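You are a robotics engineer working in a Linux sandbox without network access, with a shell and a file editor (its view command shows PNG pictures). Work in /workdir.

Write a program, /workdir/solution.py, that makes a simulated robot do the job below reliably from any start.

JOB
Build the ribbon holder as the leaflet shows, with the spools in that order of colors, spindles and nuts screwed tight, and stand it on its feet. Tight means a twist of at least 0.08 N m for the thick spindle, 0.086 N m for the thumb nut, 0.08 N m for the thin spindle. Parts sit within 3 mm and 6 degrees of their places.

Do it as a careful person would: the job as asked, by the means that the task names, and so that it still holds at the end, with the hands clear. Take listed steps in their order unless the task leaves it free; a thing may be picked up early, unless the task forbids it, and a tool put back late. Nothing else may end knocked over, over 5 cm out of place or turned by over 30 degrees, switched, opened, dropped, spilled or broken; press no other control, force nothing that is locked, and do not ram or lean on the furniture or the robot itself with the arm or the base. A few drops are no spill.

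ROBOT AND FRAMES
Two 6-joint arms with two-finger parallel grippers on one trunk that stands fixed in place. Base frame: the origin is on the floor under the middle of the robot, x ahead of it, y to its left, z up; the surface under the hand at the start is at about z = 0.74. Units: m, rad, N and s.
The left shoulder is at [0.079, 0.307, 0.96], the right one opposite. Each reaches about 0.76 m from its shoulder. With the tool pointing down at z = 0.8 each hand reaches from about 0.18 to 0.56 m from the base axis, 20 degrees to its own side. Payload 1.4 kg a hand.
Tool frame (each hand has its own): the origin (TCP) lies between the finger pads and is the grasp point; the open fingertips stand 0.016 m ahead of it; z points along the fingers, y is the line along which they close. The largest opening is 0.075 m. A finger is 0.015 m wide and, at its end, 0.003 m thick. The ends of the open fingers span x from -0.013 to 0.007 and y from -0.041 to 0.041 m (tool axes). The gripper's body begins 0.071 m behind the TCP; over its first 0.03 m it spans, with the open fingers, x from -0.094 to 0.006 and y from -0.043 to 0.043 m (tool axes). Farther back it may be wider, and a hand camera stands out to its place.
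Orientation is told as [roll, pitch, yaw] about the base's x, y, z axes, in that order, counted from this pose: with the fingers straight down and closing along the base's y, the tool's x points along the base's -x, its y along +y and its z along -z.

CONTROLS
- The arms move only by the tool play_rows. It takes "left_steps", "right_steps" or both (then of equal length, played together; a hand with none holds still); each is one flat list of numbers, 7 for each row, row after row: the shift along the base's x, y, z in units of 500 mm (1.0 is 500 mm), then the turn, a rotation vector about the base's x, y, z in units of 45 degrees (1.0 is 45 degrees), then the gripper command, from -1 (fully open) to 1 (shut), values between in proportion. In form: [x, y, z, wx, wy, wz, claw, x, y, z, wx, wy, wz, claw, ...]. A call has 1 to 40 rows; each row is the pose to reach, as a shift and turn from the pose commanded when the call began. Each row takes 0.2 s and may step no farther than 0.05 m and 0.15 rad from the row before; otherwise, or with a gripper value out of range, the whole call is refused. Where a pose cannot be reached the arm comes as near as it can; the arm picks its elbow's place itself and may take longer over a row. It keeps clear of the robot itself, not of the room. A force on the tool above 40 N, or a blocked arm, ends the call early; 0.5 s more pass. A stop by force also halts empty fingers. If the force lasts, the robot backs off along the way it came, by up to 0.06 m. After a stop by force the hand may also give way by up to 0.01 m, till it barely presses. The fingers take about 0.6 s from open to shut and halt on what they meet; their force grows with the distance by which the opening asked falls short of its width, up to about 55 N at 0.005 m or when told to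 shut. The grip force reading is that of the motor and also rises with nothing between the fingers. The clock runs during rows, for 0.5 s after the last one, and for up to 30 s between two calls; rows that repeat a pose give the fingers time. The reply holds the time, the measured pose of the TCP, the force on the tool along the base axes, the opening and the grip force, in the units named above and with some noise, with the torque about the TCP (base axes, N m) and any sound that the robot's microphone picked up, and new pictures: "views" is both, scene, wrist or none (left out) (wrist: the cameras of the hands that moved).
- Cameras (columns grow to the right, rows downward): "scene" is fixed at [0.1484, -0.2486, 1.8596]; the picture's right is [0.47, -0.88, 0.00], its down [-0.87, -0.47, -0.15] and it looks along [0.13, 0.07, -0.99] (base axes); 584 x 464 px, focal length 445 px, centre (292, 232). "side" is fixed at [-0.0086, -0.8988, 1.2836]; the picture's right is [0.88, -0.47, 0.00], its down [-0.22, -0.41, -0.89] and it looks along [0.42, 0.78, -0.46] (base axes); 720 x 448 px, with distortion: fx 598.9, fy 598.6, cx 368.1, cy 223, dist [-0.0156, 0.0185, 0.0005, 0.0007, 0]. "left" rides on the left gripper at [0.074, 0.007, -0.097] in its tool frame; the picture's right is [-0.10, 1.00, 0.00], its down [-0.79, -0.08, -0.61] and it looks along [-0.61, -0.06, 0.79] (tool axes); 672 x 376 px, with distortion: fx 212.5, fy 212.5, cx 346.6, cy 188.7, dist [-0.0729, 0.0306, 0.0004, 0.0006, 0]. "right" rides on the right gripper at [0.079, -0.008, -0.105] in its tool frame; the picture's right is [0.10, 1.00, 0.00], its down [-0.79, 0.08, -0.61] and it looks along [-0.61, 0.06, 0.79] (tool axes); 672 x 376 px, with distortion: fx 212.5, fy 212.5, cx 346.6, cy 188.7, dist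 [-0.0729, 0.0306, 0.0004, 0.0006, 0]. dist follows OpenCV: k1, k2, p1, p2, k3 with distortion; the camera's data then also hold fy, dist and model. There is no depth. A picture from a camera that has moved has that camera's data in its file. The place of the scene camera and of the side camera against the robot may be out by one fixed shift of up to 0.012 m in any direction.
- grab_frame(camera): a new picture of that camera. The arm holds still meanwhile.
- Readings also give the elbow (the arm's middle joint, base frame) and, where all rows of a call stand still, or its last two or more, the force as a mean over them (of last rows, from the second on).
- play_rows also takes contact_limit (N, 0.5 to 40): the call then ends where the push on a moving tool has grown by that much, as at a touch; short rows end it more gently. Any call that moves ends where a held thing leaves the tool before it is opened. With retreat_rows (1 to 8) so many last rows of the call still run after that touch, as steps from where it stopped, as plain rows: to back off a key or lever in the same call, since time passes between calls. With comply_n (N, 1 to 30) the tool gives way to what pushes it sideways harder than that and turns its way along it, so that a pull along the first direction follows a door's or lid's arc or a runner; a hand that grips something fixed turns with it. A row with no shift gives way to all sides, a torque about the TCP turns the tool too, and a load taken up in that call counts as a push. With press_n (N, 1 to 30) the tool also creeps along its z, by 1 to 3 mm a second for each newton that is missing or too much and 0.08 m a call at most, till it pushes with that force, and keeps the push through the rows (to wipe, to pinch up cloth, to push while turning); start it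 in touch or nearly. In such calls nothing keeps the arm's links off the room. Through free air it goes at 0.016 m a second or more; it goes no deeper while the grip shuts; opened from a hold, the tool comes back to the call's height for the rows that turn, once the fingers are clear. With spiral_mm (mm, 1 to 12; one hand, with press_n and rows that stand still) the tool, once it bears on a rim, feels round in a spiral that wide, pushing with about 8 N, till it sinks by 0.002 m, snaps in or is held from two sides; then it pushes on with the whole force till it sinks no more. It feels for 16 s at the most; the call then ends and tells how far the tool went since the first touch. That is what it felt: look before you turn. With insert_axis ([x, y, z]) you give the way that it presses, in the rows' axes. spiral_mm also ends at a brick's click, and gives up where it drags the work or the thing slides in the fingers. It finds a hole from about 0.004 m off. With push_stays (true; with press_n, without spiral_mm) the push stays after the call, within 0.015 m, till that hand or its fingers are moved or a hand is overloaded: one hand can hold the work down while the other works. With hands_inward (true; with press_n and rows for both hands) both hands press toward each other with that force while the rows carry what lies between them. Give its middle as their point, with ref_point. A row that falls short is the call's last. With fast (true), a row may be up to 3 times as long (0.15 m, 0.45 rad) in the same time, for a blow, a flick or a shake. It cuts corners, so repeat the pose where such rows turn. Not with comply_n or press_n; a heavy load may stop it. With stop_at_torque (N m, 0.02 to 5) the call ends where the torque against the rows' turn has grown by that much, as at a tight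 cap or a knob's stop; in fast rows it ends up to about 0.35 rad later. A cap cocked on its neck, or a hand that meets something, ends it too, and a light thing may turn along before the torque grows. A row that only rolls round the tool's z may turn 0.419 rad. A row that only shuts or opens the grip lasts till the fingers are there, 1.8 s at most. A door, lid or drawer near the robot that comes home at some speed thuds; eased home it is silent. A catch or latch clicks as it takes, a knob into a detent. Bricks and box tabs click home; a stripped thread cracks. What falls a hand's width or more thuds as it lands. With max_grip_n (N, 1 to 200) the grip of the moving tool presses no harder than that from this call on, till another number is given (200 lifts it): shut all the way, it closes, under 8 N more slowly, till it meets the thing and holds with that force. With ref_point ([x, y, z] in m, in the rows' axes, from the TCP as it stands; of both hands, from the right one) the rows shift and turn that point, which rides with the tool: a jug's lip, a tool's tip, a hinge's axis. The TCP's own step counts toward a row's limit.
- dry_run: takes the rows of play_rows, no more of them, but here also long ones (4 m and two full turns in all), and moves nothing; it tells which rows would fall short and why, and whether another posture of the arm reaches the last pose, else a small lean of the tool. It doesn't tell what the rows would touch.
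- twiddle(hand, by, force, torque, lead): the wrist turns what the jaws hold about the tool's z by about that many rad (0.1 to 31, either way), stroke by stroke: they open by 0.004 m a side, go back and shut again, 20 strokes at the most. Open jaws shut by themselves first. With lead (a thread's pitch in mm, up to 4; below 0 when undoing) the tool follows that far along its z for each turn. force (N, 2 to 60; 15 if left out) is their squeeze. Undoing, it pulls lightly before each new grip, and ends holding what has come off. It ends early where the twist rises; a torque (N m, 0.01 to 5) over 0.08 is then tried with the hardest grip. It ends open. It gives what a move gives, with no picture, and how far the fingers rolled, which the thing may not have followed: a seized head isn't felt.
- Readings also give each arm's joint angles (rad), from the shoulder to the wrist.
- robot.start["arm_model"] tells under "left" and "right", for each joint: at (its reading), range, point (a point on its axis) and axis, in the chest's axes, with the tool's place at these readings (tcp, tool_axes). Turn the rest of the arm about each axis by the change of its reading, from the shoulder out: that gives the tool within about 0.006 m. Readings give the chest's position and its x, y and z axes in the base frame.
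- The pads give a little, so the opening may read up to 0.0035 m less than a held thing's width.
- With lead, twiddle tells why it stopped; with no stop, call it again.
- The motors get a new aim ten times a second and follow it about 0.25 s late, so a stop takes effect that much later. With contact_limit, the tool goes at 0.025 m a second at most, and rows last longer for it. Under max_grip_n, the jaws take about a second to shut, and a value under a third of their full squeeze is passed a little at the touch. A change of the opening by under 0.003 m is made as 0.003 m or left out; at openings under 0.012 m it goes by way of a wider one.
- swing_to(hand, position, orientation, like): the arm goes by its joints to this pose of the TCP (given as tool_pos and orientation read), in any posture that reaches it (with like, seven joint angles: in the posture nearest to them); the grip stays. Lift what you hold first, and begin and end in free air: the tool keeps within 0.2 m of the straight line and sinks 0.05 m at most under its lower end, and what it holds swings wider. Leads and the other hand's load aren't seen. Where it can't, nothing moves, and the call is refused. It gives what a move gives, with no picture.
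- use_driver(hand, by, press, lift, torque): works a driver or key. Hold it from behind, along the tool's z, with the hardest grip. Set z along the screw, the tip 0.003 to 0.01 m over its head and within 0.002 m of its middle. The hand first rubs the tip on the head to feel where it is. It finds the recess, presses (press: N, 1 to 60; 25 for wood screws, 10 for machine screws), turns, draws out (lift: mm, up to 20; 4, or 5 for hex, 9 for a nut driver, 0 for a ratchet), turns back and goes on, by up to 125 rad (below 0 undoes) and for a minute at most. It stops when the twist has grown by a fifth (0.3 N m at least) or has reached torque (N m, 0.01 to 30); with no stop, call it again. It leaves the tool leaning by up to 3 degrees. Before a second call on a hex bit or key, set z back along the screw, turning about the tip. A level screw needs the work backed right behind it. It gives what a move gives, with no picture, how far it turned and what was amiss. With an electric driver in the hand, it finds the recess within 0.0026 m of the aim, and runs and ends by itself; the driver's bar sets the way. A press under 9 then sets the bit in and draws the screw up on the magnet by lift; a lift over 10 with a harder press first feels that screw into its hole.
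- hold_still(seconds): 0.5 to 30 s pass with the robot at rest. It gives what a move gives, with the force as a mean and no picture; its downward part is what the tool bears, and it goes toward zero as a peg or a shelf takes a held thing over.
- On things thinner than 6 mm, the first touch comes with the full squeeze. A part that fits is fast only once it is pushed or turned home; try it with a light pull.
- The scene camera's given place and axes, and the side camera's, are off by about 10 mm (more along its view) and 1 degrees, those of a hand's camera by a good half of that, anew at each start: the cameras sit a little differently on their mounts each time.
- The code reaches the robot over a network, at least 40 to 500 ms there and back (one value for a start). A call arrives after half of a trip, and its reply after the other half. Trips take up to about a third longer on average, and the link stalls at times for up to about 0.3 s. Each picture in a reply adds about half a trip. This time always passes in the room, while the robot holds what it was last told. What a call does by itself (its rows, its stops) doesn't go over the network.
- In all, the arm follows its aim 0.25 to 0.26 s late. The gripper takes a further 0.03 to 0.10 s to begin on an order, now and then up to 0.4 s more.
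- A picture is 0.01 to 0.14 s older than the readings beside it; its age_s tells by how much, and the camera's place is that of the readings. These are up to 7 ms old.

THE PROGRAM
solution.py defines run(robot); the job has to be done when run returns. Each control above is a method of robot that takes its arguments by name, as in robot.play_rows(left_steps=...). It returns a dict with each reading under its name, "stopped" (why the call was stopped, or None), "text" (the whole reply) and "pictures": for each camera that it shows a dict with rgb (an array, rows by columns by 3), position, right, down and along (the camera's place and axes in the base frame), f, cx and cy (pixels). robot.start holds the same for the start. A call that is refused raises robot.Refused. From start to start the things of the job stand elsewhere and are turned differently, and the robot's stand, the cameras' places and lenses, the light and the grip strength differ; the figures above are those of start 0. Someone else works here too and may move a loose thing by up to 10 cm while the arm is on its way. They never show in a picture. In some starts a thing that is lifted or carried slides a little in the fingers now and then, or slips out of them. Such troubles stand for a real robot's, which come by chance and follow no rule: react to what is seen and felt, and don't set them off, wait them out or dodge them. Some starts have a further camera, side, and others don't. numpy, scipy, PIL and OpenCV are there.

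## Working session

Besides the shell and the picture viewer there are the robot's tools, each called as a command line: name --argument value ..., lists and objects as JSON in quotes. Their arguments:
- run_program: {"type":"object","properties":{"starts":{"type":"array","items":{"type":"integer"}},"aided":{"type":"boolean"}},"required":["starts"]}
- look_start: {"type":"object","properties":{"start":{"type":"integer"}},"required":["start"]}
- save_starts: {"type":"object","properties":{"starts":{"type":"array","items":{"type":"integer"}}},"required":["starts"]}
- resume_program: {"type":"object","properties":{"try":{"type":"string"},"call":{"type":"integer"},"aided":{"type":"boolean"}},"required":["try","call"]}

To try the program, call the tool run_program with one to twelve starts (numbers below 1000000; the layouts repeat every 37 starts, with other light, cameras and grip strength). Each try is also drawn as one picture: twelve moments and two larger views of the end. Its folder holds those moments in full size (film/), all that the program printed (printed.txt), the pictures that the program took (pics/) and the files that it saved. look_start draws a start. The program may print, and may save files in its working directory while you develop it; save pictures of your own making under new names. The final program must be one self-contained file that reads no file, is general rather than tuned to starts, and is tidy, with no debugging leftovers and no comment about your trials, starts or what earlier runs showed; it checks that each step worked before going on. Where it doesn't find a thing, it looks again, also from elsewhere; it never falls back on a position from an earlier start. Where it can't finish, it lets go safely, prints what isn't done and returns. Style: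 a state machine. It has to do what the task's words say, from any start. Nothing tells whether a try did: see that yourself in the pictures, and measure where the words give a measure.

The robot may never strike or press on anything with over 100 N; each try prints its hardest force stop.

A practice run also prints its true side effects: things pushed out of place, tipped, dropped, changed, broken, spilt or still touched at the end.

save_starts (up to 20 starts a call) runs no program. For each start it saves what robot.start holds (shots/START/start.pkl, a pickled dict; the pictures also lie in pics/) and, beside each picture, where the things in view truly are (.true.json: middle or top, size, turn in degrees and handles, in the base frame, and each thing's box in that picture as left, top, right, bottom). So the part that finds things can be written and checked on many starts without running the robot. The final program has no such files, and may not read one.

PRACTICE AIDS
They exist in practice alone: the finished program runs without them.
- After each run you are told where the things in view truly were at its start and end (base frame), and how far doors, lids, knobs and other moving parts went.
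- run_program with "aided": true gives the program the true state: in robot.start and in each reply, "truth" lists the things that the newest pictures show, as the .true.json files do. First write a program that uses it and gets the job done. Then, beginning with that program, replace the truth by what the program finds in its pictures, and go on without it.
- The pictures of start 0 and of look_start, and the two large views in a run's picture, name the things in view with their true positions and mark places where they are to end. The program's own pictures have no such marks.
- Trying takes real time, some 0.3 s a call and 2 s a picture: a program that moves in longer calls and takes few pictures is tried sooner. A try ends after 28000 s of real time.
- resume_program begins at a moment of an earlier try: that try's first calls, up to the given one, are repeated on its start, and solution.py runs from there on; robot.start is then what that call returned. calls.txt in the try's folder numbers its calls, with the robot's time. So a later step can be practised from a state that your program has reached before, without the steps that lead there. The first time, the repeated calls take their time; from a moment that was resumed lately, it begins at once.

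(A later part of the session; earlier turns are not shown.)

```bash
cd /workdir && cat src/p4_vision.py src/p5_calibration.py src/p6_scene.py
```

```text
# ---------------------------------------------------------------------------
# Vision
# ---------------------------------------------------------------------------


# A thing lies level, or leans on one of the board's edges.
LEANS = ((0, 0, 0), (0, 0.33, 0), (0, -0.33, 0), (0.33, 0, 0), (-0.33, 0, 0))


def sample(image, pixels):
    """Interpolates an image at an array of pixel positions."""
    flat = pixels.reshape(-1, 2).astype(np.float32)
    padded = np.pad(flat, ((0, -len(flat) % 256 or 256), (0, 0))).reshape(-1, 256, 2)
    values = cv2.remap(image, padded, None, cv2.INTER_LINEAR, borderMode=cv2.BORDER_REPLICATE)
    return values.reshape(-1, *image.shape[2:])[:len(flat)].reshape(
        pixels.shape[:-1] + image.shape[2:])


class View:
    """A picture of a hand's camera, with the state of the arm that took it."""

    def __init__(self, arm, picture):
        self.arm, self.joints, self.opening = arm, arm.joints, arm.opening
        self.rgb = np.ascontiguousarray(picture["rgb"], np.uint8)
        self.focal = np.array([picture["f"], picture.get("fy", picture["f"])])
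        self.centre = np.array([picture["cx"], picture["cy"]])
        self.distortion = picture.get("dist", np.zeros(5))
        self.marks = {}
        self.place()

    def place(self):
        """Puts the camera where the arm's calibration now has it."""
        self.tool = self.arm.true_pose(self.joints)
        self.camera = self.tool @ self.arm.mount

    def project(self, points):
        local = (points - self.camera.p) @ self.camera.R
        depth = np.maximum(local[..., 2], 0.2 * np.abs(local[..., :2]).max(-1) + 1e-6)
        x, y = local[..., 0] / depth, local[..., 1] / depth
        k1, k2, p1, p2, k3 = self.distortion
        r2 = x * x + y * y
        gain = 1 + r2 * (k1 + r2 * (k2 + r2 * k3))
        return self.centre + self.focal * np.stack([
            x * gain + 2 * p1 * x * y + p2 * (r2 + 2 * x * x),
            y * gain + 2 * p2 * x * y + p1 * (r2 + 2 * y * y)], -1)

    def rays(self, pixels):
        """Directions of pixels in the camera's frame."""
        matrix = np.diag([*self.focal, 1.0])
        matrix[:2, 2] = self.centre
        flat = cv2.undistortPoints(np.array(pixels, float).reshape(-1, 1, 2), matrix,
                                   np.array(self.distortion))[:, 0]
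        return unit(np.column_stack([flat, np.ones(len(flat))]))

    def hand_solids(self):
        return [(self.tool, PALM)] + [
            (self.tool.shifted(side * self.opening / 2 * self.tool.R[:, 1]), finger)
            for side, finger in FINGERS.items()]

    def shows(self, points, others=()):
        """Which points are in the picture and not behind the hand or other things."""
        pixels = self.project(points)
        seen = ((pixels > 4) & (pixels < np.array(self.rgb.shape[1::-1]) - 5)).all(-1)
        screens = [(pose, solid, 0.002) for pose, solid in self.hand_solids()]
        screens += [(thing.pose, solid, 0.001) for thing in others for solid in thing.all_solids]
        for pose, solid, grown in screens:
            local = pose.inverse()
            seen &= ~solid.hides(local(self.camera.p), local(points), grown)
        return seen

    def outline(self, thing, pose, others=()):
        """Visible edge samples of a thing: points, normals in the picture, signedness."""
        edges = thing.edges(pose.inverse()(self.camera.p))
        edges = edges[self.shows(pose(edges[:, :3]), others)]
        points = pose(edges[:, :3])
        along = unit(self.project(points + 1e-4 * edges[:, 3:6] @ pose.R.T) - self.project(points))
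        return points, along[:, ::-1] * (-1, 1), edges[:, 6] > 0

    @functools.lru_cache(maxsize=4)
    def smooth(self):
        return cv2.GaussianBlur(self.rgb.astype(np.float32), (0, 0), 0.6)

    @functools.lru_cache(maxsize=4)
    def grain(self):
        """Per pixel, the doubled direction of the edge there; short where it is faint."""
        image = np.sqrt(cv2.GaussianBlur(self.rgb.astype(np.float32), (0, 0), 1.1) + 4)
        dx, dy = (cv2.Sobel(image, -1, *order, scale=1 / 8) for order in ((1, 0), (0, 1)))
        xx, yy, xy = (dx * dx).sum(2), (dy * dy).sum(2), (dx * dy).sum(2)
        return np.dstack([xx - yy, 2 * xy]) / (xx + yy + 0.25 ** 2)[..., None]

    def warmth(self, others=()):
        """Per pixel, how much more red than blue there is; NaN where the table is hidden."""
        image = np.log(self.smooth() + 8)
        warmth = image[..., 0] - image[..., 2]
        hidden = np.pad(np.zeros(np.array(warmth.shape) - 2, np.uint8), 1, constant_values=1)
        screens = [(thing.pose, solid) for thing in others for solid in thing.all_solids]
        for pose, solid in self.hand_solids() + screens:
            corners = pose(solid.corners)
            if ((corners - self.camera.p) @ self.camera.axis).max() > 0:
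                hull = cv2.convexHull(self.project(corners).round().astype(np.int32))
                cv2.fillConvexPoly(hidden, hull, 1)
        hidden = cv2.dilate(hidden, np.ones((7, 7), np.uint8)) > 0
        return np.where(hidden, np.nan, warmth - np.percentile(warmth[~hidden], 35))

    def edge_offsets(self, pixels, normals, signed, reach):
        """How far along its normal the edge nearest each pixel lies, and how strong it is."""
        steps = np.arange(-round(2 * reach) - 2, round(2 * reach) + 3) / 2
        line = pixels[:, None] + steps[:, None] * normals[:, None]
        along = (normals[:, ::-1] * (-1, 1))[:, None]
        profile = sum(sample(self.smooth(), line + k * along) for k in (-1, 0, 1)) / 3
        whiteness = profile.min(2)
        slope = np.where(signed[:, None], 1.7 * (whiteness[:, 2:] - whiteness[:, :-2]),
                         np.linalg.norm(profile[:, 2:] - profile[:, :-2], axis=2))
        before, middle, after = slope[:, :-2], slope[:, 1:-1], slope[:, 2:]
        peaks = np.where((middle >= before) & (middle > after), middle.clip(0), 0)
        best = (np.sqrt(peaks) * np.exp(-0.5 * (steps[2:-2] / reach) ** 2)).argmax(1)
        at = np.arange(len(best)), best
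        bend = np.maximum(2 * middle[at] - before[at] - after[at], 1e-6)
        return steps[2:-2][best] + np.clip(0.25 * (after[at] - before[at]) / bend, -0.5, 0.5), peaks[at]

    def flatten(self, height, radius, cell):
        """The level plane at a height as seen from above: its points and their colours."""
        ticks = np.arange(-radius, radius, cell)
        x, y = np.meshgrid(ticks + self.camera.p[0], ticks + self.camera.p[1])
        points = np.dstack([x, y, np.full_like(x, height)])
        return points, sample(self.smooth(), self.project(points))


def nudged(pose, step, axes):
    """A pose after a small shift and turn, both given in some axes."""
    return Pose(pose.p + axes @ step[:3], turn(axes @ step[3:]) @ pose.R)


def fit(thing, views, start, spread, others=(), axes=np.eye(3), reaches=(3, 2, 1.5, 1.5)):
    """Lays a thing's edges on those of the pictures.

    `spread` is how far its pose may be from `start`: three shifts and three
    turns in `axes`. Returns the pose, the share of its visible edges that
    were met, and their number.
    """
    step, spread = np.zeros(6), np.array(spread, float) + 1e-7
    for reach in reaches:
        pose = nudged(start, step, axes)
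        slopes, offsets, weights = [np.zeros((0, 6))], [], []
        for view in views:
            points, normals, signed = view.outline(thing, pose, others)
            if not len(points):
                continue
            pixels = view.project(points)
            offset, strength = view.edge_offsets(pixels, normals, signed, reach)
            moves = [np.broadcast_to(axis, points.shape) for axis in axes.T]
            moves += [np.cross(axis, points - pose.p) for axis in axes.T]
            moved = view.project(points + 1e-5 * np.array(moves))
            slopes.append(((moved - pixels) * normals).sum(2).T / 1e-5)
            offsets += list(offset)
            weights += list(strength ** 2 / (strength ** 2 + 6.0 ** 2))
        if len(offsets) < 12:
            return start, 0.0, len(offsets)
        slopes, offsets, weights = np.vstack(slopes), np.array(offsets), np.array(weights)
        change = np.zeros(6)
        for scale in (1.5, 0.8, 0.4, 0.25, 0.25):
            trust = weights / (1 + ((offsets - slopes @ change) / (scale * reach)) ** 2)
            change = np.linalg.solve(
                slopes.T @ (slopes * trust[:, None]) + np.diag(spread ** -2),
                slopes.T @ (trust * offsets) - step / spread ** 2)
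        step = step + change
    met = (np.abs(offsets - slopes @ change) < 0.8) & (weights > 0.4)
    return nudged(start, step, axes), float(met.mean()), len(met)


def search(thing, views, starts, shifts, others=()):
    """The pose, among shifts of some poses, at which a thing's edges match best."""
    best = (-1.0, starts[0])
    for start in starts:
        total, count = np.zeros(len(shifts)), 0
        for view in views:
            points, normals, _ = view.outline(thing, start, others)
            every = max(1, len(points) // 60)
            points, (nx, ny) = points[::every], normals[::every].T
            doubled = np.column_stack([nx * nx - ny * ny, 2 * nx * ny])
            for first in range(0, len(shifts), 2000) if len(points) else ():
                pixels = view.project(shifts[first:first + 2000, None] + points)
                total[first:first + 2000] += (sample(view.grain(), pixels) * doubled).sum((1, 2))
            count += len(points)
        score = total.max() / (count + 10)
        if score > best[0]:
            best = score, start.shifted(shifts[total.argmax()])
    return best[1], float(best[0])


def grid(cell, *reaches, axes=np.eye(3)):
    """Shifts that fill a box, which reaches so far along each of the axes."""
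    ticks = [cell * np.arange(-round(reach / cell), round(reach / cell) + 1)
             for reach in (*reaches, 0, 0)[:3]]
    return np.stack(np.meshgrid(*ticks), -1).reshape(-1, 3) @ axes.T


def ring_colour(view, spool, pose):
    """Name of the ribbon colour on a spool's face, if it is one."""
    bore, inner, outer, _, _ = spool.size
    rings = [pose(circle(radius, 0)[:, :3]) for radius in ((inner + outer) / 2, (bore + inner) / 2)]
    seen = view.shows(rings[0]) & view.shows(rings[1])
    if seen.sum() < 8:
        return None
    colour, white = (np.median(sample(view.smooth(), view.project(ring[seen])), 0) for ring in rings)
    distance = np.linalg.norm(pose.p - view.camera.p)
    misses = {}
    for name, (share, _) in SPOOLS.items():
        # From afar, blur mixes the ribbon's colour and the dark bore into the white.
        for mixed in np.linspace(0, min(0.85, 1.8 * distance), 7):
            ratio = np.log(np.array(share) / (1 - mixed + mixed * np.array(share)))
            miss = np.log((colour + 1) / (white + 1)) - ratio
            misses[name, mixed] = np.linalg.norm(miss - 0.6 * miss.mean()) / np.linalg.norm(ratio)
    name, mixed = min(misses, key=misses.get)
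    return name if misses[name, mixed] < 0.33 else None


def fit_spool(view, spool, start, others=()):
    """A spool's pose from the rings on its face in one picture, with the share met."""
    scale = view.focal[0] / np.linalg.norm(start.p - view.camera.p)
    reaches = [max(1.2, scale * reach) for reach in (0.003, 0.002, 0.0015, 0.001)]
    pose, met, count = fit(spool, [view], start, (0.03,) * 3 + (0.3, 0.3, 0), others,
                           start.R, reaches)
    return pose, met * min(1.0, count / 36)


def spot_spools(view):
    """The spools that a picture shows lying about: colour -> pose of the upper face."""
    cell = 0.0015
    points, colours = view.flatten(BOARD + 0.025, 0.42, cell)
    whiteness = np.log(colours.min(2) + 15)
    radii = cell * np.hypot(*np.meshgrid(np.arange(-22, 23), np.arange(-22, 23)))
    match = 0
    for size, scale in itertools.product((NARROW, BROAD), (0.88, 1.0, 1.13)):
        bore, inner, outer, rim = scale * np.array(size[:4])
        white = ((radii > bore) & (radii < inner)) | ((radii > outer) & (radii < rim))
        face = cv2.GaussianBlur(white.astype(np.float32), (0, 0), 0.9)
        mask = ((radii > bore + 0.8 * cell) & (radii < rim - cell / 2)).astype(np.float32)
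        face = (face - face[mask > 0].mean()) * mask
        mean, square = (cv2.filter2D(x, -1, mask / mask.sum()) for x in (whiteness, whiteness ** 2))
        spread = np.sqrt(np.maximum(square - mean ** 2, 0) + 0.04 ** 2)
        match = np.maximum(match, cv2.filter2D(whiteness, -1, face) / spread
                           / np.linalg.norm(face) / math.sqrt(mask.sum()))
    peaks = (match > 0.3) & (match == cv2.dilate(match, np.ones((21, 21), np.uint8)))
    places = points[peaks][np.argsort(-match[peaks])]
    found = {}
    for place in places[view.shows(places)][:30]:
        best, level = (0.7, None, None), {}
        for tilt, size in itertools.product(LEANS, (NARROW, BROAD)):
            if any(tilt) and (best[1] or level[size] < 0.25):
                continue
            spool = make_spool("spool", size)
            sight = place - view.camera.p
            start = Pose(view.camera.p + sight * (BOARD + size[4] - view.camera.p[2]) / sight[2],
                         turn(tilt))
            pose, met = fit_spool(view, spool, start)
            level.setdefault(size, met)
            name = ring_colour(view, spool, pose) if met > best[0] else None
            if name and SPOOLS[name][1] is size and abs(pose.p[2] - start.p[2]) < 0.05:
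                best = met, name, pose
        if best[1] and best[1] not in found:
            found[best[1]] = best[2]
    return found


MAP_CELL = 0.003
MAP = np.stack(np.meshgrid(np.arange(0.12, 0.85, MAP_CELL), np.arange(-0.78, 0.7, MAP_CELL),
                           indexing="ij"), -1)


def warmth_map(views, heights, others=()):
    """The warmth of colour that the pictures agree on over the table, at some heights."""
    layers = []
    for view in views:
        warmth = view.warmth(others)
        for height in heights:
            points = np.dstack([MAP, np.full(MAP.shape[:2], height)])
            near = np.linalg.norm(points - view.camera.p, axis=2) < 0.6
            layers.append(np.where(near, sample(warmth, view.project(points)), np.nan))
    layers = np.sort(layers, axis=0)
    counts = np.isfinite(layers).sum(0)
    return np.nan_to_num(np.take_along_axis(layers, (0.4 * counts).astype(int)[None], 0)[0])


def footprints(warmth, solids, height, yaws, rim=0.012):
    """Where a map is warm within a cut through some solids and not around it.

    Yields level poses with their contrast, the best first.
    """
    middle = np.mean([solid.middle for solid in solids], 0) * (1, 1, 0)
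    reach = max(span(solid.middle - middle) + solid.reach for solid in solids) + rim
    offsets = grid(MAP_CELL, reach, reach)
    side = round(math.sqrt(len(offsets)))
    contrasts = []
    for yaw in yaws:
        points = offsets @ about(2, yaw) + middle + height * UP
        gaps = np.min([solid.distance(points) for solid in solids], 0).reshape(side, side).T
        inside, around = gaps < 0, (gaps > MAP_CELL) & (gaps < MAP_CELL + rim)
        contrasts.append(cv2.filter2D(warmth, -1, inside / inside.sum() - around / around.sum()))
    best, turns = np.max(contrasts, 0), np.argmax(contrasts, 0)
    peaks = best == cv2.dilate(best, np.ones((15, 15), np.uint8))
    for at in sorted(zip(*np.nonzero(peaks & (best > 0.05))), key=lambda at: -best[at]):
        axes = about(2, yaws[turns[at]])
        yield Pose(np.append(MAP[at], 0) - axes @ middle, axes), float(best[at])

# ---------------------------------------------------------------------------
# Calibration of the arms and their cameras
# ---------------------------------------------------------------------------

FINGERTIPS = np.array([(0.005, -0.0385, 0.015), (0.005, 0.0385, 0.015)])
# Expected size of an arm's unknowns: joint offsets, sag, play, camera shift and turn.
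DOUBTS = np.array([[0.04] * 6, [0, 0.003, 0.003, 0.006, 0.006, 0], [0, 0, 0, 0.006, 0.006, 0],
                   [0.01] * 3 + [0.012] * 3])


def fingertip_rays(views):
    """Directions of the open fingertips, which stay sharp in the mean of many pictures."""
    view, zoom, half = views[0], 4, 30
    mean = np.mean([np.log(v.rgb.mean(2, dtype=np.float32) + 10) for v in views], 0)
    tips = []
    for column, row in view.project(view.tool(FINGERTIPS)).round().astype(int):
        window = cv2.resize(mean[row - half:row + half, column - half:column + half], None,
                            fx=zoom, fy=zoom, interpolation=cv2.INTER_CUBIC)
        dark = window < (np.percentile(window, 3) + np.median(window)) / 2
        _, labels, stats, _ = cv2.connectedComponentsWithStats(dark.astype(np.uint8))
        finger = labels == 1 + stats[1:, cv2.CC_STAT_AREA].argmax()
        top = finger.any(1).argmax()
        middle = np.nonzero(finger[top:top + zoom])[1].mean()
        tips.append((np.array([middle, top - 0.5]) + 0.5) / zoom - 0.5 + (column - half, row - half))
    return view.rays(tips)


def gather_sightings(views):
    """Each landmark's likeliest pose, and the sightings that agree with it."""
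    poses, sightings = {}, []
    for name in sorted({name for view in views for name in view.marks}):
        seen = [(view, view.camera @ view.marks[name]) for view in views if name in view.marks]
        places = np.array([pose.p for _, pose in seen])
        ranges = np.array([np.linalg.norm(view.marks[name].p) for view, _ in seen])
        agree = np.linalg.norm(places[:, None] - places, axis=2) < 0.02 + 0.08 * ranges
        members = np.nonzero(agree[(agree @ ranges ** -2).argmax()])[0]
        poses[name] = seen[members[ranges[members].argmin()]][1]
        sightings += [(seen[i][0], name) for i in members]
    return poses, sightings


def calibrate(arms, views):
    """Adjusts arms, cameras and landmarks until all sightings agree.

    The landmarks are the spools and points of the threaded panel. Returns
    their poses and the median miss in pixels.
    """
    poses, sightings = gather_sightings(views)
    if not poses:
        raise Trouble("no spool is to be seen")
    names = list(poses)
    heights = np.array([BOARD + (SPOOLS[name][1][4] if name in SPOOLS else PANEL) for name in names])
    free = DOUBTS > 0
    size = int(free.sum())
    data = []
    for arm in arms:
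        mine = [(view, name) for view, name in sightings if view.arm is arm]
        data.append((np.reshape([view.joints for view, _ in mine], (-1, 6)),
                     np.array([names.index(name) for _, name in mine], int),
                     np.reshape([view.marks[name].p for view, name in mine], (-1, 3)),
                     fingertip_rays([view for view in views if view.arm is arm])))

    def unpack(x, index):
        values = np.zeros(DOUBTS.shape)
        values[free] = x[index * size:(index + 1) * size] * DOUBTS[free]
        return values[:3], nudged(arms[index].given_mount, values[3], np.eye(3))

    def misses(x):
        places = x[2 * size:].reshape(-1, 3) / 100
        rows = []
        for index, (joints, which, seen, tips) in enumerate(data):
            errors, mount = unpack(x, index)
            points, axes = chain(arms[index].hand, joints + joint_errors(errors, joints))
            local = mount.inverse()(np.einsum("nji,nj->ni", axes, places[which] - points[-1]))
            ranges = np.linalg.norm(local, axis=1) / np.linalg.norm(seen, axis=1)
            rows.append(np.column_stack([400 * (unit(local) - unit(seen)), 20 * (ranges - 1)]))
            rows.append(np.pad(800 * (unit(mount.inverse()(FINGERTIPS)) - tips), ((0, 0), (0, 1))))
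        rows.append(np.pad((places[:, 2] - heights)[:, None] / 0.0005, ((0, 0), (0, 3))))
        return np.vstack(rows)

    x = np.concatenate([np.zeros(2 * size)] + [100 * poses[name].p for name in names])
    prior = np.diag((np.arange(len(x)) < 2 * size) + 1e-4)
    for scale in (30, 15, 8, 4, 2, 2, 2, 2):
        miss = misses(x)
        slopes = np.array([(misses(x + 1e-4 * e) - miss).ravel() for e in np.eye(len(x))]) / 1e-4
        trust = np.repeat(1 / (1 + (miss ** 2).sum(1) / scale ** 2), 4)
        x = x - np.linalg.solve((slopes * trust) @ slopes.T + prior,
                                (slopes * trust) @ miss.ravel() + (prior > 1) @ x)
    for index, arm in enumerate(arms):
        arm.errors, arm.mount = unpack(x, index)
    for view in views:
        view.place()
    poses = gather_sightings(views)[0]
    for name, place in zip(names, x[2 * size:].reshape(-1, 3) / 100):
        poses[name].p = place
    return poses, float(np.median(np.linalg.norm(misses(x)[:, :3], axis=1))) / 2

# ---------------------------------------------------------------------------
# The scene, and ways through it
# ---------------------------------------------------------------------------

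BOARD_HALF = np.array([0.19, 0.44])
RACK_X, RACK_Y = -0.125, {"thick": -0.26, "thin": -0.31, "rail": -0.36}
ROOM = Thing("room", [box((-1, -2, 0), (2, 2, TABLE)), box((-0.3, -0.42, 0), (0.125, 0.42, 0.92)),
                      box((-0.1, -0.06, 0), (0.08, 0.06, 2))], pose=Pose())

# Within this space the robot may refuse a pose, to keep clear of itself.
NEAR_BODY = box((-0.3, -0.55, 0), (0.17, 0.55, 1.04))


def make_board(pose):
    """The board with its two racks and, behind it, the space of the leaflet."""
    outline = [BOARD_HALF * signs for signs in ((-1, -1), (1, -1), (1, 1), (-1, 1))]
    board = Thing("board", [Plate(outline, TABLE - BOARD, 0)], pose=pose)
    board.plain_solids = [
        box((-0.142, -0.385, 0), (-0.108, -0.235, 0.014)),
        box((-0.012, -0.355, 0), (0.022, -0.245, 0.017)),
        Solid([(x, y, z) for y in (-0.5, 0.5)
               for x, z in ((0.205, -0.01), (0.36, 0.25), (0.36, 0.8), (0.6, 0.8), (0.6, -0.01))])]
    return board


def arm_points(arm, joints, opening, laden=True):
    """Centres and radii of spheres that cover a hand, its load and its forearm."""
    joints = joints + joint_errors(arm.errors, joints)
    (_, elbow, wrist, hub, tcp), axes = chain(arm.hand, joints)
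    tool = Pose(tcp, axes)
    skin = [finger.skin(0.008) + (0, side * opening / 2, 0) for side, finger in FINGERS.items()]
    skin.append(PALM.skin(0.014))
    if arm.load and laden:
        skin += [arm.held(solid.skin(0.01)) for solid in arm.load.all_solids]
    camera = arm.mount((0, 0, -0.008))
    groups = [(tool(np.vstack(skin)), 0.0), (tool([camera]), 0.024),
              (tool(np.linspace(camera, (-0.01, 0, -0.12), 4)), 0.015),
              (np.linspace(tool((-0.044, 0, -0.12)), hub, 2), 0.045),
              (np.array([hub, wrist, hub + 0.04 * unit(wrist - elbow)]), 0.05),
              (np.linspace(wrist, elbow, 5), 0.045)]
    return (np.vstack([points for points, _ in groups]),
            np.concatenate([np.full(len(points), radius) for points, radius in groups]))


class Scene:
    """What is known of the things on the table."""

    def __init__(self, arms):
        self.arms, self.things, self.board = arms, {}, None

    def standing(self, *but):
        """The things that are neither in a hand nor excepted."""
        held = [arm.load for arm in self.arms]
        return [thing for thing in self.things.values() if thing not in but and thing not in held]

    def screens(self, thing):
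        """All other things, which may hide one from a camera; the loads are where the hands are."""
        for arm in self.arms:
            if arm.load:
                arm.load.pose = arm.pose @ arm.held
        return [other for other in self.things.values() if other is not thing]

    def clearance(self, arm, joints, opening=None, but=()):
        """The least gap between an arm and anything else, counted up to 0.05 m."""
        opening = arm.opening if opening is None else opening
        points, radii = arm_points(arm, joints, opening, arm.load not in but)
        gap = 0.05
        low, high = points.min(0) - 0.1, points.max(0) + 0.1
        fixtures = [thing for thing in (ROOM, self.board) if thing and thing not in but]
        for thing in fixtures + self.standing(*but):
            local = None
            for solid in thing.all_solids:
                middle = thing.pose(solid.middle)
                if np.linalg.norm(middle - middle.clip(low, high)) < solid.reach:
                    local = thing.pose.inverse()(points) if local is None else local
                    gap = min(gap, (solid.distance(local) - radii).min())
        for other in self.arms:
            if other not in (arm, *but) and np.linalg.norm(other.pose.p - points[0]) < 0.5:
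                theirs, sizes = arm_points(other, other.joints, other.opening)
                mine, theirs = (np.vstack([np.column_stack(both)[:-16:6], np.column_stack(both)[-16:]])
                                for both in ((points, radii), (theirs, sizes)))
                gaps = cdist(mine[:, :3], theirs[:, :3]) - mine[:, 3:] - theirs[:, 3]
                gap = min(gap, gaps.min() - 0.005)
        return float(gap)

    def allows(self, arm, joints):
        points, radii = arm_points(arm, joints, WIDEST, False)
        return (NEAR_BODY.distance(points) > radii).all() or arm.is_allowed(joints)

    def route(self, arm, goal, but=()):
        """Stations of a clear way from where an arm is to some joint readings."""
        start = arm.aimed_joints
        ends = [(forward(arm.hand, end).p, self.clearance(arm, end, but=but)) for end in (start, goal)]

        def risk(first, second):
            """By how much a leg's gaps are less than wanted; near the ends, less is wanted."""
            shortfall = 0.0
            for joints in arm.rows_to(first, second, 0.02):
                place, gap = forward(arm.hand, joints).p, self.clearance(arm, joints, but=but)
                wanted = min(room - 0.003 + 0.15 * max(0, np.linalg.norm(place - end) - 0.03)
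                             for end, room in ends)
                if gap < min(0.007, wanted):
                    return math.inf
                shortfall = max(shortfall, min(0.025, wanted) - gap)
            return shortfall

        def escapes(joints):
            pose = forward(arm.hand, joints)
            raised = [inverse(arm.hand, pose.backed(back).shifted(rise * UP)).clip(LOWEST_JOINTS, HIGHEST_JOINTS)
                      for back, rise in ((0, 0.04), (0, 0.09), (0, 0.15), (0.035, 0.02))]
            drawn_in = [np.array([joints[0], *(q + part * (RESTING - q))[1:4], *joints[4:]])
                        for q, part in ((raised[0], 0.4), (raised[1], 1.0))]
            return [joints, *raised, *drawn_in, drawn_in[1] * (1, 1, 1, 1, 0, 0)]

        nodes = escapes(start) + escapes(goal)[::-1]
        queue, done = [(0.0, [0], True)], set()
        while queue[0][0] < math.inf:
            cost, path, checked = heapq.heappop(queue)
            if path[-1] in done:
                continue
            if not checked:
                heapq.heappush(queue, (cost + 150 * risk(nodes[path[-2]], nodes[path[-1]]), path, True))
            elif path[-1] == len(nodes) - 1:
                return [nodes[index] for index in path[1:]]
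            else:
                done.add(path[-1])
                for index, node in enumerate(nodes):
                    step = np.linalg.norm((node - nodes[path[-1]]) * (1, 1, 1, 0.6, 0.6, 0.3))
                    heapq.heappush(queue, (cost + step + 0.05, path + [index], False))
        raise Trouble(f"there is no clear way for the {arm.hand} arm")

    def travel(self, arm, goal, but=()):
        """Takes an arm through free air to a pose or to joint readings."""
        joints = arm.solve(goal) if isinstance(goal, Pose) else goal
        arm.follow(self.route(arm, joints, but), 0.03 if arm.load else 0.04)

    def view_from(self, arm, goal):
        self.travel(arm, goal)
        arm.shake([arm.aimed_joints], views="wrist")
        return arm.look()

    def park(self, arm):
        parked = RESTING + (0.5 * np.sign(ROOT[arm.hand][1]), 0, 0, 0, 0, 0)
        if np.abs(arm.joints - parked).max() > 0.1:
            self.travel(arm, parked)

    def make_way(self, arm):
        """Parks the other arm."""
        self.park(self.arms[1 - self.arms.index(arm)])

    def on_board(self, points, margin=0.0):
        return (np.abs(self.board.pose.inverse()(points)[..., :2]) < BOARD_HALF - margin).all()
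```

```bash
cd /workdir && cat src/p7_survey.py src/p8a_planning.py src/p8b_eyes.py
```

```text
# ---------------------------------------------------------------------------
# Finding things
# ---------------------------------------------------------------------------

# Postures of the right arm, high over the table, from which to look first.
LOOKOUTS = np.array([
    (-0.75, 0.1, 1.8, 1.4, 0.1, -0.7), (-0.35, 0.45, 1.35, 1.45, 0.0, -1.2),
    (-0.1, -0.25, 2.0, 1.4, 0.0, 0.0), (0.15, 0.55, 1.2, 1.45, 0.15, 1.4),
    (0.45, 0.0, 1.85, 1.4, -0.15, 0.2), (0.6, 0.5, 1.15, 1.45, 0.0, -0.9),
    (0.95, 0.3, 1.5, 1.4, 0.0, 0.2)])
MIRROR = {"right": np.ones(6), "left": np.array([-1, 1, 1, 1, -1, -1])}
# How far a pose may be off, in three shifts and three turns.
LYING = (0.01, 0.01, 0.001, 0.005, 0.005, 0.1)
LYING_NEAR = (0.01, 0.01, 0.002, 0.01, 0.01, 0.1)
STANDING = (0.01, 0.01, 0.001, 0.1, 0.1, 0.0)
IN_SLOT = (0.01, 0.01, 0.002, 0.01, 0.05, 0.05)
IN_HAND = (0.002, 0.001, 0.002, 0.015, 0.03, 0.02)
PANEL_MARKS = {"panel 1": (-0.035, -0.07, 0), "panel 2": (-0.035, 0.07, 0), "panel 3": (0.035, 0, 0)}
# The plain panel in its rack, in the board's frame.
RACKED = Pose((0.011, -0.3, 0.045), [(0, 0, 1), (0, -1, 0), (1, 0, 0)])


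def nearest_views(views, thing, pose, count):
    """The views that show most of a thing, from closest by."""
    def worth(view):
        return len(view.outline(thing, pose)[0]) / np.linalg.norm(view.camera.p - pose.p)
    return sorted(views, key=worth)[-count:]


def pin_down(thing, views, start, reach, spread, others=(), yaws=(0.0,)):
    """A thing's pose within some reach of a guess, and the share of its edges met."""
    starts = [start.turned(about(2, yaw)) for yaw in yaws]
    pose, _ = search(thing, views, starts, grid(max(0.0015, reach / 20), reach, reach), others)
    pose, met, count = fit(thing, views, pose, spread, others)
    return pose, met * min(1.0, count / 24)


def find_flat_panel(panel, views):
    warmth = warmth_map(views, [BOARD + PANEL]).clip(0, 0.6)
    best = (0.0, None)
    for guess, _ in itertools.islice(footprints(
            warmth, panel.solids, -PANEL / 2, np.radians(np.arange(0, 360, 6))), 3):
        guess = guess.shifted((BOARD + PANEL) * UP)
        near = nearest_views(views, panel, guess, 3)
        for half_turn in (0, math.pi):
            pose, met = pin_down(panel, near, guess.turned(about(2, half_turn)), 0.012, LYING)
            best = max(best, (met, pose), key=lambda pair: pair[0])
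    return best[1] if best[0] > 0.4 else None


def find_board(views):
    """The board's pose, from the wood that stands in its racks and from its edges."""
    warmth = warmth_map(views, BOARD + np.array([0.04, 0.06, 0.08])).clip(0, 0.4)
    stock = [solid for name, y in RACK_Y.items() for solid in rod_solids(name, (RACK_X, y))]
    stock.append(Solid(RACKED(make_panel("plain panel").solids[0].corners)))
    board = Thing("board", make_board(None).solids)
    best = (0.0, None)
    for guess, _ in itertools.islice(footprints(
            warmth, stock, 0.06, np.radians(np.arange(-15, 16, 3))), 3):
        starts = [guess.shifted(BOARD * UP).turned(about(2, yaw), guess((-0.06, -0.3, 0)))
                  for yaw in np.radians(np.arange(-4, 4.1, 1))]
        pose, _ = search(board, views, starts, grid(0.004, 0.016, 0.024))
        pose, met, _ = fit(board, views, pose, LYING, reaches=(5, 3, 2, 1.5))
        best = max(best, (met, pose), key=lambda pair: pair[0])
        if met > 0.4:
            break
    return best[1] if best[0] > 0.2 else None


def find_nuts(views, scene):
    """Poses of what looks like a thumb nut and is nothing else that is known."""
    known = [thing for thing in scene.standing() if thing.name not in NUTS]
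    warmth = warmth_map(views, [BOARD + 0.011], known).clip(0.5, 1.3)
    found = []
    for pose, contrast in footprints(warmth, [Cylinder(0.012, -1e-3, 1e-3)], 0, [0.0], 0.009):
        pose = pose.shifted((BOARD + NUT_HEIGHT) * UP)
        on_table = (np.abs(scene.board.pose.inverse()(pose.p)[:2]) < BOARD_HALF + (0.04, 0.1)).all()
        apart = all(solid.distance(thing.pose.inverse()(pose.p - 0.008 * UP)) > 0.008
                    for thing in known for solid in thing.solids)
        if contrast > 0.2 and on_table and apart:
            found.append(pose)
    return found


def mark_spools(view):
    view.marks.update({name: view.camera.inverse() @ pose
                       for name, pose in spot_spools(view).items()})


def mark_panel(view, panel, others):
    """Notes where a picture has the threaded panel, if it shows it well."""
    if np.linalg.norm(view.camera.p - panel.pose.p) > 0.45:
        return
    pose, _ = search(panel, [view], [panel.pose], grid(0.002, 0.02, 0.02), others)
    pose, met, count = fit(panel, [view], pose, (0.01,) * 3 + (0.03,) * 3, others)
    if met > 0.7 and count > 110:
        view.marks.update({name: view.camera.inverse() @ pose @ Pose(point)
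                           for name, point in PANEL_MARKS.items()})


def postures_facing(arm, points):
    """Yields many postures over the table, with the camera's distance to the points it shows."""
    low, high = (-1.0, 0.0, 0.7, -0.7, -0.5, -1.9), (1.2, 1.2, 1.9, 0.25, 0.5, 1.9)
    postures = np.random.default_rng(0).uniform(low, high, (12000, 6)) * MIRROR[arm.hand]
    postures[:, 3] += math.pi - postures[:, 1] - postures[:, 2]
    (*_, tcps), axes = chain(arm.hand, postures + joint_errors(arm.errors, postures))
    local = arm.mount.inverse()(np.einsum("nji,nmj->nmi", axes, points - tcps[:, None]))
    x, y, z = np.moveaxis(local, -1, 0)
    shown = (np.abs(x) < 1.2 * z) & (-0.7 * z < y) & (y < 0.4 * np.abs(x) - 0.2 * z)
    for joints, distances in zip(postures, np.where(shown, np.linalg.norm(local, axis=2), np.inf)):
        if np.isfinite(distances).any() and joint_room(joints) > 0.02:
            yield joints, distances


def varied_postures(scene, arm, landmarks, count):
    """Postures, as unlike each other as may be, that show landmarks from near by."""
    choices = []
    for joints, distances in itertools.islice(postures_facing(arm, landmarks), 1500):
        if (np.isfinite(distances).sum() >= 3 and 0.82 < arm.true_pose(joints).p[2] < 0.96
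                and scene.clearance(arm, joints) > 0.04):
            choices.append((joints, np.linalg.norm(1 / np.maximum(distances, 0.22))))
    chosen = []
    while choices and len(chosen) < count:
        chosen.append(max(choices, key=lambda choice: choice[1] * min(
            [2.0] + [np.linalg.norm((choice[0] - joints) * (1.5, 2, 2, 2, 2, 0.6))
                     for joints in chosen]))[0])
    return sorted(chosen, key=lambda joints: joints[5])

# ---------------------------------------------------------------------------
# Planning of grasps and places
# ---------------------------------------------------------------------------

YAWS = np.radians(np.arange(0, 360, 15))
# Leans of the hand on a round part: forward to reach far, backward to work near the body.
SMALL_LEAN = (0.0, 0.13, 0.26)
FORWARD_LEAN = (*SMALL_LEAN, 0.39, 0.5, 0.6)
ANY_LEAN = (*FORWARD_LEAN, 0.75, 0.9, -0.13, -0.26, -0.39, -0.5, -0.6, -0.75, -0.9)
PAD = np.array([-0.003, 0.0, 0.009])
FINGER_ROOM = 0.009
Stance = collections.namedtuple("Stance", "cost pose held")


def in_fingers(tips, lean=0.0):
    """Pose in the tool's frame of a round thing, with the fingertips at a level of it."""
    axes = (about(1, -lean) @ TOOL_DOWN).T
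    return Pose(PAD - (tips + 0.007 * math.cos(lean) + 0.01 * abs(math.sin(lean))) * axes[:, 2], axes)


def way_in(pose):
    return [pose.backed(distance) for distance in (0, 0.025, 0.055)]


def best_stance(scene, arm, target, helds, opening, way=way_in, but=(), yaws=YAWS):
    """The best tool pose that has a round thing, held in one of some ways, at a target.

    `way` gives for a tool pose all those that have to be in reach and clear.
    Near the base and near the vertical the arm is at its most exact.
    """
    options = []
    for held, yaw in itertools.product(helds, yaws):
        pose = target @ Pose(R=about(2, yaw)) @ held.inverse()
        if joint_room(inverse(arm.hand, pose)) < -0.1:
            continue
        stations = np.array([arm.solve(station) for station in way(pose)])
        room = joint_room(stations)
        if room > 0.0:
            hub = span(pose(-HUB_TO_TCP) - ROOT[arm.hand])
            cost = (2 * max(0.0, hub - 0.4) + 0.5 * angle_between(pose.axis, -UP)
                    + 0.3 * angle_between(pose.axis, -target.axis) + max(0.0, 0.12 - room)
                    + 0.01 * abs(stations[0, 5] - arm.joints[5]))
            options.append((Stance(cost, pose, held), stations))
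    best, but = None, [*but, *scene.arms]
    touched = [thing for thing in scene.things.values() if thing.pose is target]
    for stance, stations in sorted(options, key=lambda option: option[0].cost):
        if best and best.cost < stance.cost:
            break
        if all(scene.clearance(arm, joints, opening, but) > 0.0015 for joints in stations):
            gap = min(scene.clearance(arm, joints, opening, [ROOM, scene.board, *touched, *but])
                      for joints in stations)
            stance = stance._replace(cost=stance.cost + 25 * max(0.0, 0.012 - gap))
            if (not best or stance.cost < best.cost) and all(
                    scene.allows(arm, joints) for joints in (stations[0], stations[-1])):
                best = stance
    return best


def grasp_for(scene, arm, thing, leans):
    """How an arm can take a round thing, if it can."""
    tilted = angle_between(thing.pose.axis, UP) > 0.1
    helds = [in_fingers(thing.tips + rise, lean)
             for rise in ((0, 0.003) if tilted else (0,)) for lean in leans]
    return best_stance(scene, arm, thing.pose, helds, min(WIDEST, thing.width + 2 * FINGER_ROOM))


def orbit(arm, target, held, first, last, step):
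    """Tool poses that turn a held thing on the spot, from one roll of the wrist to another."""
    def turned(yaw):
        return target @ Pose(R=about(2, yaw)) @ held.inverse()

    ends = []
    for roll in (first, last):
        yaw = 0.0
        for _ in range(4):
            yaw += wrap(arm.solve(turned(yaw))[5] - roll)
        ends.append(yaw)
    swing = first - last + wrap(ends[1] - ends[0] - (first - last))
    return [turned(ends[0] + part) for part in np.linspace(0, swing, 1 + math.ceil(abs(swing) / step))]


def gap_to(thing, points):
    """How near some points come to a thing."""
    local = thing.pose.inverse()(points)
    return min(solid.distance(local).min() for solid in thing.all_solids)


RIM = np.vstack([segment((*start, -0.005), (*end, -0.005), 0.012)[:, :3] for start, end
                 in zip(panel_outline(), np.roll(panel_outline(), -1, axis=0))]
                + [[(x, y, -0.005) for x, y in panel_outline()]])


def track(start, goal, step=0.01):
    """Poses of the holder as it slides from one place to another."""
    length = max(span(goal.p - start.p), 0.12 * abs(wrap(goal.yaw - start.yaw)))
    return [start.toward(goal, part) for part in np.linspace(0, 1, 2 + int(length / step))]


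def crowds(places, thing, start, goal):
    """At which places a loose part would be in the holder's way, or too near its goal to be taken."""
    swept = np.vstack([pose(RIM) for pose in track(start, goal, 0.02)])
    return ((cdist(places[:, :2], swept[:, :2]).min(1) < thing.width / 2 + 0.02)
            | (cdist(places[:, :2], goal(RIM)[:, :2]).min(1) < 0.058))


def plan_slide(scene, holder, unfitness, yaws):
    """The best place for the holder, and the loose parts that lie in its way there."""
    here = Pose(holder.pose.p, about(2, holder.pose.yaw))
    loose = [thing for thing in scene.standing() if thing.name in LOOSE]
    fixed = [scene.board, *scene.standing(holder, *loose)]
    least_gap = min([0.012] + [gap_to(thing, here(RIM)) - 0.002 for thing in fixed[1:]])
    moves = sorted((0.12 + span(shift) + 0.04 * abs(yaw), yaw, *shift)
                   for shift in grid(0.015, 0.24, 0.3) for yaw in yaws)
    best = (unfitness(here), None, [])
    for effort, yaw, *shift in moves:
        if effort > best[0]:
            break
        goal = here.shifted(shift).turned(about(2, yaw))
        cost = effort + unfitness(goal) if scene.on_board(goal(RIM), -0.018) else math.inf
        if cost < best[0]:
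            swept = np.vstack([pose(RIM) for pose in track(here, goal, 0.02)])
            racks = scene.board.pose.inverse()(swept)
            gaps = [solid.distance(racks).min() for solid in scene.board.plain_solids]
            if min(gaps + [gap_to(thing, swept) for thing in fixed[1:]]) > least_gap:
                in_way = [thing for thing in loose if crowds(thing.pose.p[None], thing, here, goal)[0]]
                best = min(best, (cost + 0.12 * len(in_way), goal, in_way), key=lambda b: b[0])
    if best[0] == math.inf:
        raise Trouble("there is no place on the board at which the holder can be worked on")
    return best[1:]


def free_places(scene, arm, holder_goal=None):
    """Level poses on the board for an arm's load, those handiest for the right arm first."""
    thing = arm.load
    places = scene.board.pose(grid(0.015, *(BOARD_HALF - thing.width / 2 - 0.012)))
    cost = 0.3 * cdist([thing.pose.p[:2]], places[:, :2])[0] + 3 * np.maximum(0, 0.29 - places[:, 0])
    for hand, reach in (("right", 0.44), (arm.hand, 0.46 - 0.16 * arm.held.axis[0])):
        cost += 3 * np.maximum(0, cdist([ROOT[hand][:2]], places[:, :2])[0] - reach)
    racks = Thing("racks", scene.board.plain_solids, pose=scene.board.pose)
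    for other in [racks, *scene.standing(thing)]:
        local = other.pose.inverse()(places + 0.008 * UP)
        gaps = np.min([solid.distance(local) for solid in other.all_solids], 0) - thing.width / 2
        if other.name in LOOSE:
            gaps = cdist([other.pose.p[:2]], places[:, :2])[0] - (other.width + thing.width) / 2
        cost += np.where(gaps < 0.018, np.inf, 4 * np.maximum(0, 0.045 - gaps))
    here = scene.things[HOLDER].pose
    for shift in 0.01 * grid(1, 1, 1):
        cost[crowds(places + shift, thing, here, holder_goal or here)] = np.inf
    return [Pose((*places[index, :2], BOARD + thing.height))
            for index in np.argsort(cost) if np.isfinite(cost[index])]


ON_FEET = Pose((0, 0, 0.045), about(1, -math.pi / 2))


def plan_standing(scene, arm):
    """The tool pose, not far off, that stands the holder in an arm's hand on its feet."""
    feet = [(-0.045, y, z) for y in (-0.088, 0.088) for z in (-PANEL, BODY + PANEL)]
    options = []
    for place, yaw in itertools.product(scene.board.pose(grid(0.02, *BOARD_HALF)), YAWS):
        stand = Pose(place, about(2, yaw)) @ ON_FEET
        if span(place - arm.pose.p) < 0.3 and scene.on_board(stand(feet), 0.015):
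            pose = stand @ arm.held.inverse()
            joints, hub = inverse(arm.hand, pose), span(pose(-HUB_TO_TCP) - ROOT[arm.hand])
            if joint_room(joints) > 0.15:
                options.append((np.linalg.norm(joints - arm.joints) + 10 * max(0.0, hub - 0.42), pose))
    for _, pose in sorted(options, key=lambda option: option[0]):
        if scene.clearance(arm, arm.solve(pose.shifted(0.012 * UP))) > 0.009:
            return pose
    raise Trouble("there is no place to stand the holder")

# ---------------------------------------------------------------------------
# Keeping track of things
# ---------------------------------------------------------------------------

SWAYS = [turn((x, y, 0)) for x, y in itertools.product(np.radians(np.arange(-12, 13, 4)), repeat=2)]


def resting(scene, thing, place, axes):
    """The pose in which a thing with some axes rests on what is under a place."""
    corners = np.vstack([solid.corners for solid in thing.solids]) @ axes.T
    floor = BOARD if scene.on_board(place) else TABLE
    return Pose((*(place - corners.mean(0))[:2], floor - corners[:, 2].min()), axes)


def middle_of(thing):
    return thing.pose(np.vstack([solid.corners for solid in thing.solids]).mean(0))


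class Eyes:
    """Finds things again and measures them, with the hands' cameras."""

    def __init__(self, scene):
        self.scene = scene

    def note_spool(self, spool, pose, view):
        """Takes over a spool's pose; one that is about level lies flat on what is under it."""
        if angle_between(pose.axis, UP) < 0.1:
            sight, level = pose.p - view.camera.p, resting(self.scene, spool, pose.p, np.eye(3)).p[2]
            pose = Pose(pose.p + sight / sight[2] * np.clip(level - pose.p[2], -0.003, 0.003))
        spool.pose = pose

    def locate_spool(self, spool, view):
        """Looks for a spool where it was and, if it isn't there, for all of them anywhere."""
        pose, met = fit_spool(view, spool, spool.pose, self.scene.screens(spool))
        if met > 0.8 and ring_colour(view, spool, pose) == spool.name:
            self.note_spool(spool, pose, view)
            return True
        found = spot_spools(view)
        for other in self.scene.standing():
            if other.name in found:
                pose = found[other.name]
                doubt = 0.01 + 0.05 * np.linalg.norm(pose.p - view.camera.p)
                if other is spool or span(pose.p - other.pose.p) > doubt:
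                    self.note_spool(other, pose, view)
        return spool.name in found

    def fit_nut(self, nut, view, place):
        others = self.scene.screens(nut)
        best = (None, 0.0)
        for tilt in (0.0, 0.73, math.pi / 2):
            for yaw in YAWS[::2] if tilt else (0.0,):
                start = resting(self.scene, nut, place, about(2, yaw) @ about(1, tilt))
                sway = 0.15 if tilt or not self.scene.on_board(place, 0.012) else 0.01
                fitted = pin_down(nut, [view], start, 0.012, (0.01, 0.01, 0.003, sway, sway, sway), others)
                best = max(best, fitted, key=lambda pair: pair[1])
            if best[1] > 0.75:
                break
        return best

    def guesses(self, thing, view):
        """Yields fits of a thing to a picture, first where it was and then farther off."""
        others = self.scene.screens(thing)
        if thing.name in NUTS:
            yield self.fit_nut(thing, view, middle_of(thing))
            places = [pose.p for pose in find_nuts([view], self.scene)
                      if all(span(pose.p - other.pose.p) > 0.02 for other in others)]
            for place in sorted(places, key=lambda place: span(place - thing.pose.p))[:3]:
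                yield self.fit_nut(thing, view, place)
        elif thing.name in RACK_Y:
            yield pin_down(thing, [view], thing.pose, 0.012, STANDING, others)
            starts = [Pose(thing.pose.p, sway) for sway in SWAYS]
            pose, _ = search(thing, [view], starts, grid(0.002, 0.012, 0.012), others)
            yield pin_down(thing, [view], pose, 0.003, STANDING, others)
        elif thing.name == HOLDER:
            start = Pose(thing.pose.p, about(2, thing.pose.yaw))
            for reach, yaws in ((0.015, (-4, 0, 4)), (0.045, range(-30, 31, 5)),
                                (0.12, range(-45, 46, 5)), (0.1, range(50, 311, 5))):
                pose, _ = search(thing, [view], [start.turned(about(2, math.radians(yaw))) for yaw in yaws],
                                 grid(0.0025, reach, reach), others)
                yield pin_down(thing, [view], pose, 0.003, LYING_NEAR, others)
        else:
            for reach in (0.015, 0.05):
                yield pin_down(thing, [view], thing.pose, reach, IN_SLOT, others)

    def locate(self, thing, view):
        """Takes a thing's pose from a picture; tells whether the picture shows it."""
        if thing.name in SPOOLS:
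            return self.locate_spool(thing, view)
        for pose, met in self.guesses(thing, view):
            if met > 0.55:
                thing.pose = pose
                return True
        return False

    def viewpoint(self, arm, thing, above=0.03):
        """A stance from which an arm's camera has a good view of a thing."""
        top = max(thing.pose(solid.corners)[:, 2].max() for solid in thing.solids)
        place = Pose((*middle_of(thing)[:2], max(top + above, BOARD + 0.09)))
        aside, yaws = 0.03, YAWS
        if abs(thing.pose.axis[2]) < 0.5 and isinstance(thing.solids[0], Plate):
            aside, yaws = -0.015, bearing(thing.pose.axis) + np.array([0, math.pi]) + YAWS[:5, None] - YAWS[2]
        helds = [in_fingers(0.0, lean).shifted((aside - 0.05 * lean, 0, 0)) for lean in FORWARD_LEAN]
        return best_stance(self.scene, arm, place, helds, WIDEST, lambda pose: [pose], yaws=yaws.ravel())

    def vantages(self, arm, thing):
        """Yields postures that show the whole of a thing slantwise from above, the nearest first."""
        corners = thing.pose(np.vstack([solid.corners for solid in thing.solids]))
        top = np.append(corners.mean(0)[:2], corners[:, 2].max())
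        options = []
        for joints, distances in postures_facing(arm, corners):
            if np.isfinite(distances).all():
                sight = (arm.true_pose(joints) @ arm.mount).p - top
                options.append((np.linalg.norm(sight) + 0.3 * abs(angle_between(sight, UP) - 0.8), joints))
        for _, joints in sorted(options, key=lambda option: option[0]):
            if self.scene.clearance(arm, joints, WIDEST) > 0.035 and self.scene.allows(arm, joints):
                yield joints

    def look_from(self, arm, goal):
        self.scene.make_way(arm)
        if not arm.load and arm.opening < WIDEST - 0.005:
            arm.set_opening(WIDEST)
        return self.scene.view_from(arm, goal)

    def outlooks(self, thing):
        """Yields arms with goals from which to look for a thing, the likeliest first."""
        arms = [arm for arm in self.scene.arms[::-1] if not arm.load]
        for arm in arms:
            stance = self.viewpoint(arm, thing)
            if stance:
                yield arm, stance.pose
        yield from sorted(((arm, joints) for arm in arms for joints in LOOKOUTS * MIRROR[arm.hand]),
                          key=lambda out: span(forward(out[0].hand, out[1]).p - thing.pose.p))

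    def find(self, thing):
        """Looks at a thing, or for it from all around; returns the view that shows it."""
        for arm, goal in self.outlooks(thing):
            view = self.look_from(arm, goal)
            if self.locate(thing, view):
                return view
        raise Trouble(f"the {thing.name} is not to be seen")

    def gauge(self, arm, view):
        """Measures where an arm's load truly sits in its fingers."""
        thing, tool = arm.load, arm.pose
        others = self.scene.screens(thing)
        starts = [tool @ arm.held.turned(about(1, angle), PAD) for angle in np.arange(-0.3, 0.31, 0.05)]
        shifts = grid(0.001, 0.009, 0.002, 0.009, axes=tool.R)
        start, _ = search(thing, [view], starts, shifts, others)
        best = (None, 0.0, 0)
        for guess in (tool @ arm.held, start):
            fitted = fit(thing, [view], guess, IN_HAND, others, tool.R)
            best = fitted if fitted[1] > best[1] + 0.12 else best
        if best[1] < 0.5:
            raise Trouble(f"the {thing.name} is not to be seen in the fingers")
        arm.held = tool.inverse() @ best[0]

    def watch(self, arm, view):
        """Measures where an arm's load is, in a picture of the other hand's camera."""
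        thing = arm.load
        pose, met = pin_down(thing, [view], arm.pose @ arm.held, 0.012, (0.01,) * 3 + (0.05,) * 3,
                             self.scene.screens(thing), np.radians((-4, -2, 0, 2, 4)))
        if met < 0.55:
            raise Trouble(f"the {thing.name} is not to be seen in the fingers")
        arm.held = arm.pose.inverse() @ pose
        return pose

    def lift_of_holder(self, holder, seat, view):
        """How far a picture shows the holder lifted off the board, at a seat that it hangs from."""
        others, centre = self.scene.screens(holder), holder.pose(seat.p)
        starts = [holder.pose.turned(turn(vector), centre) for vector in itertools.product(
            (-0.06, 0, 0.06), (-0.06, 0, 0.06), np.arange(-0.42, 0.15, 0.06))]
        pose, _ = search(holder, [view], starts, grid(0.002, 0.006, 0.006, 0.01) + 0.008 * UP, others)
        pose, met, _ = fit(holder, [view], pose, (0.005,) * 3 + (0.05,) * 3, others)
        if met < 0.5:
            raise Trouble("the holder is not to be seen")
        return float(pose(seat.p)[2] - centre[2])

    def height_over(self, thing, seat, view, reach):
        """How far above its seat a picture shows a thing, or None if not within some reach."""
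        others = self.scene.screens(thing)
        shifts = np.arange(-0.002, reach, 0.001)[:, None] * seat.axis
        pose, _ = search(thing, [view], [seat], shifts, others)
        pose, met, _ = fit(thing, [view], pose, (0.0007, 0.0007, 0.003, 0.02, 0.02, 0.01), others)
        return float((pose.p - seat.p) @ seat.axis) if met > 0.5 else None
```

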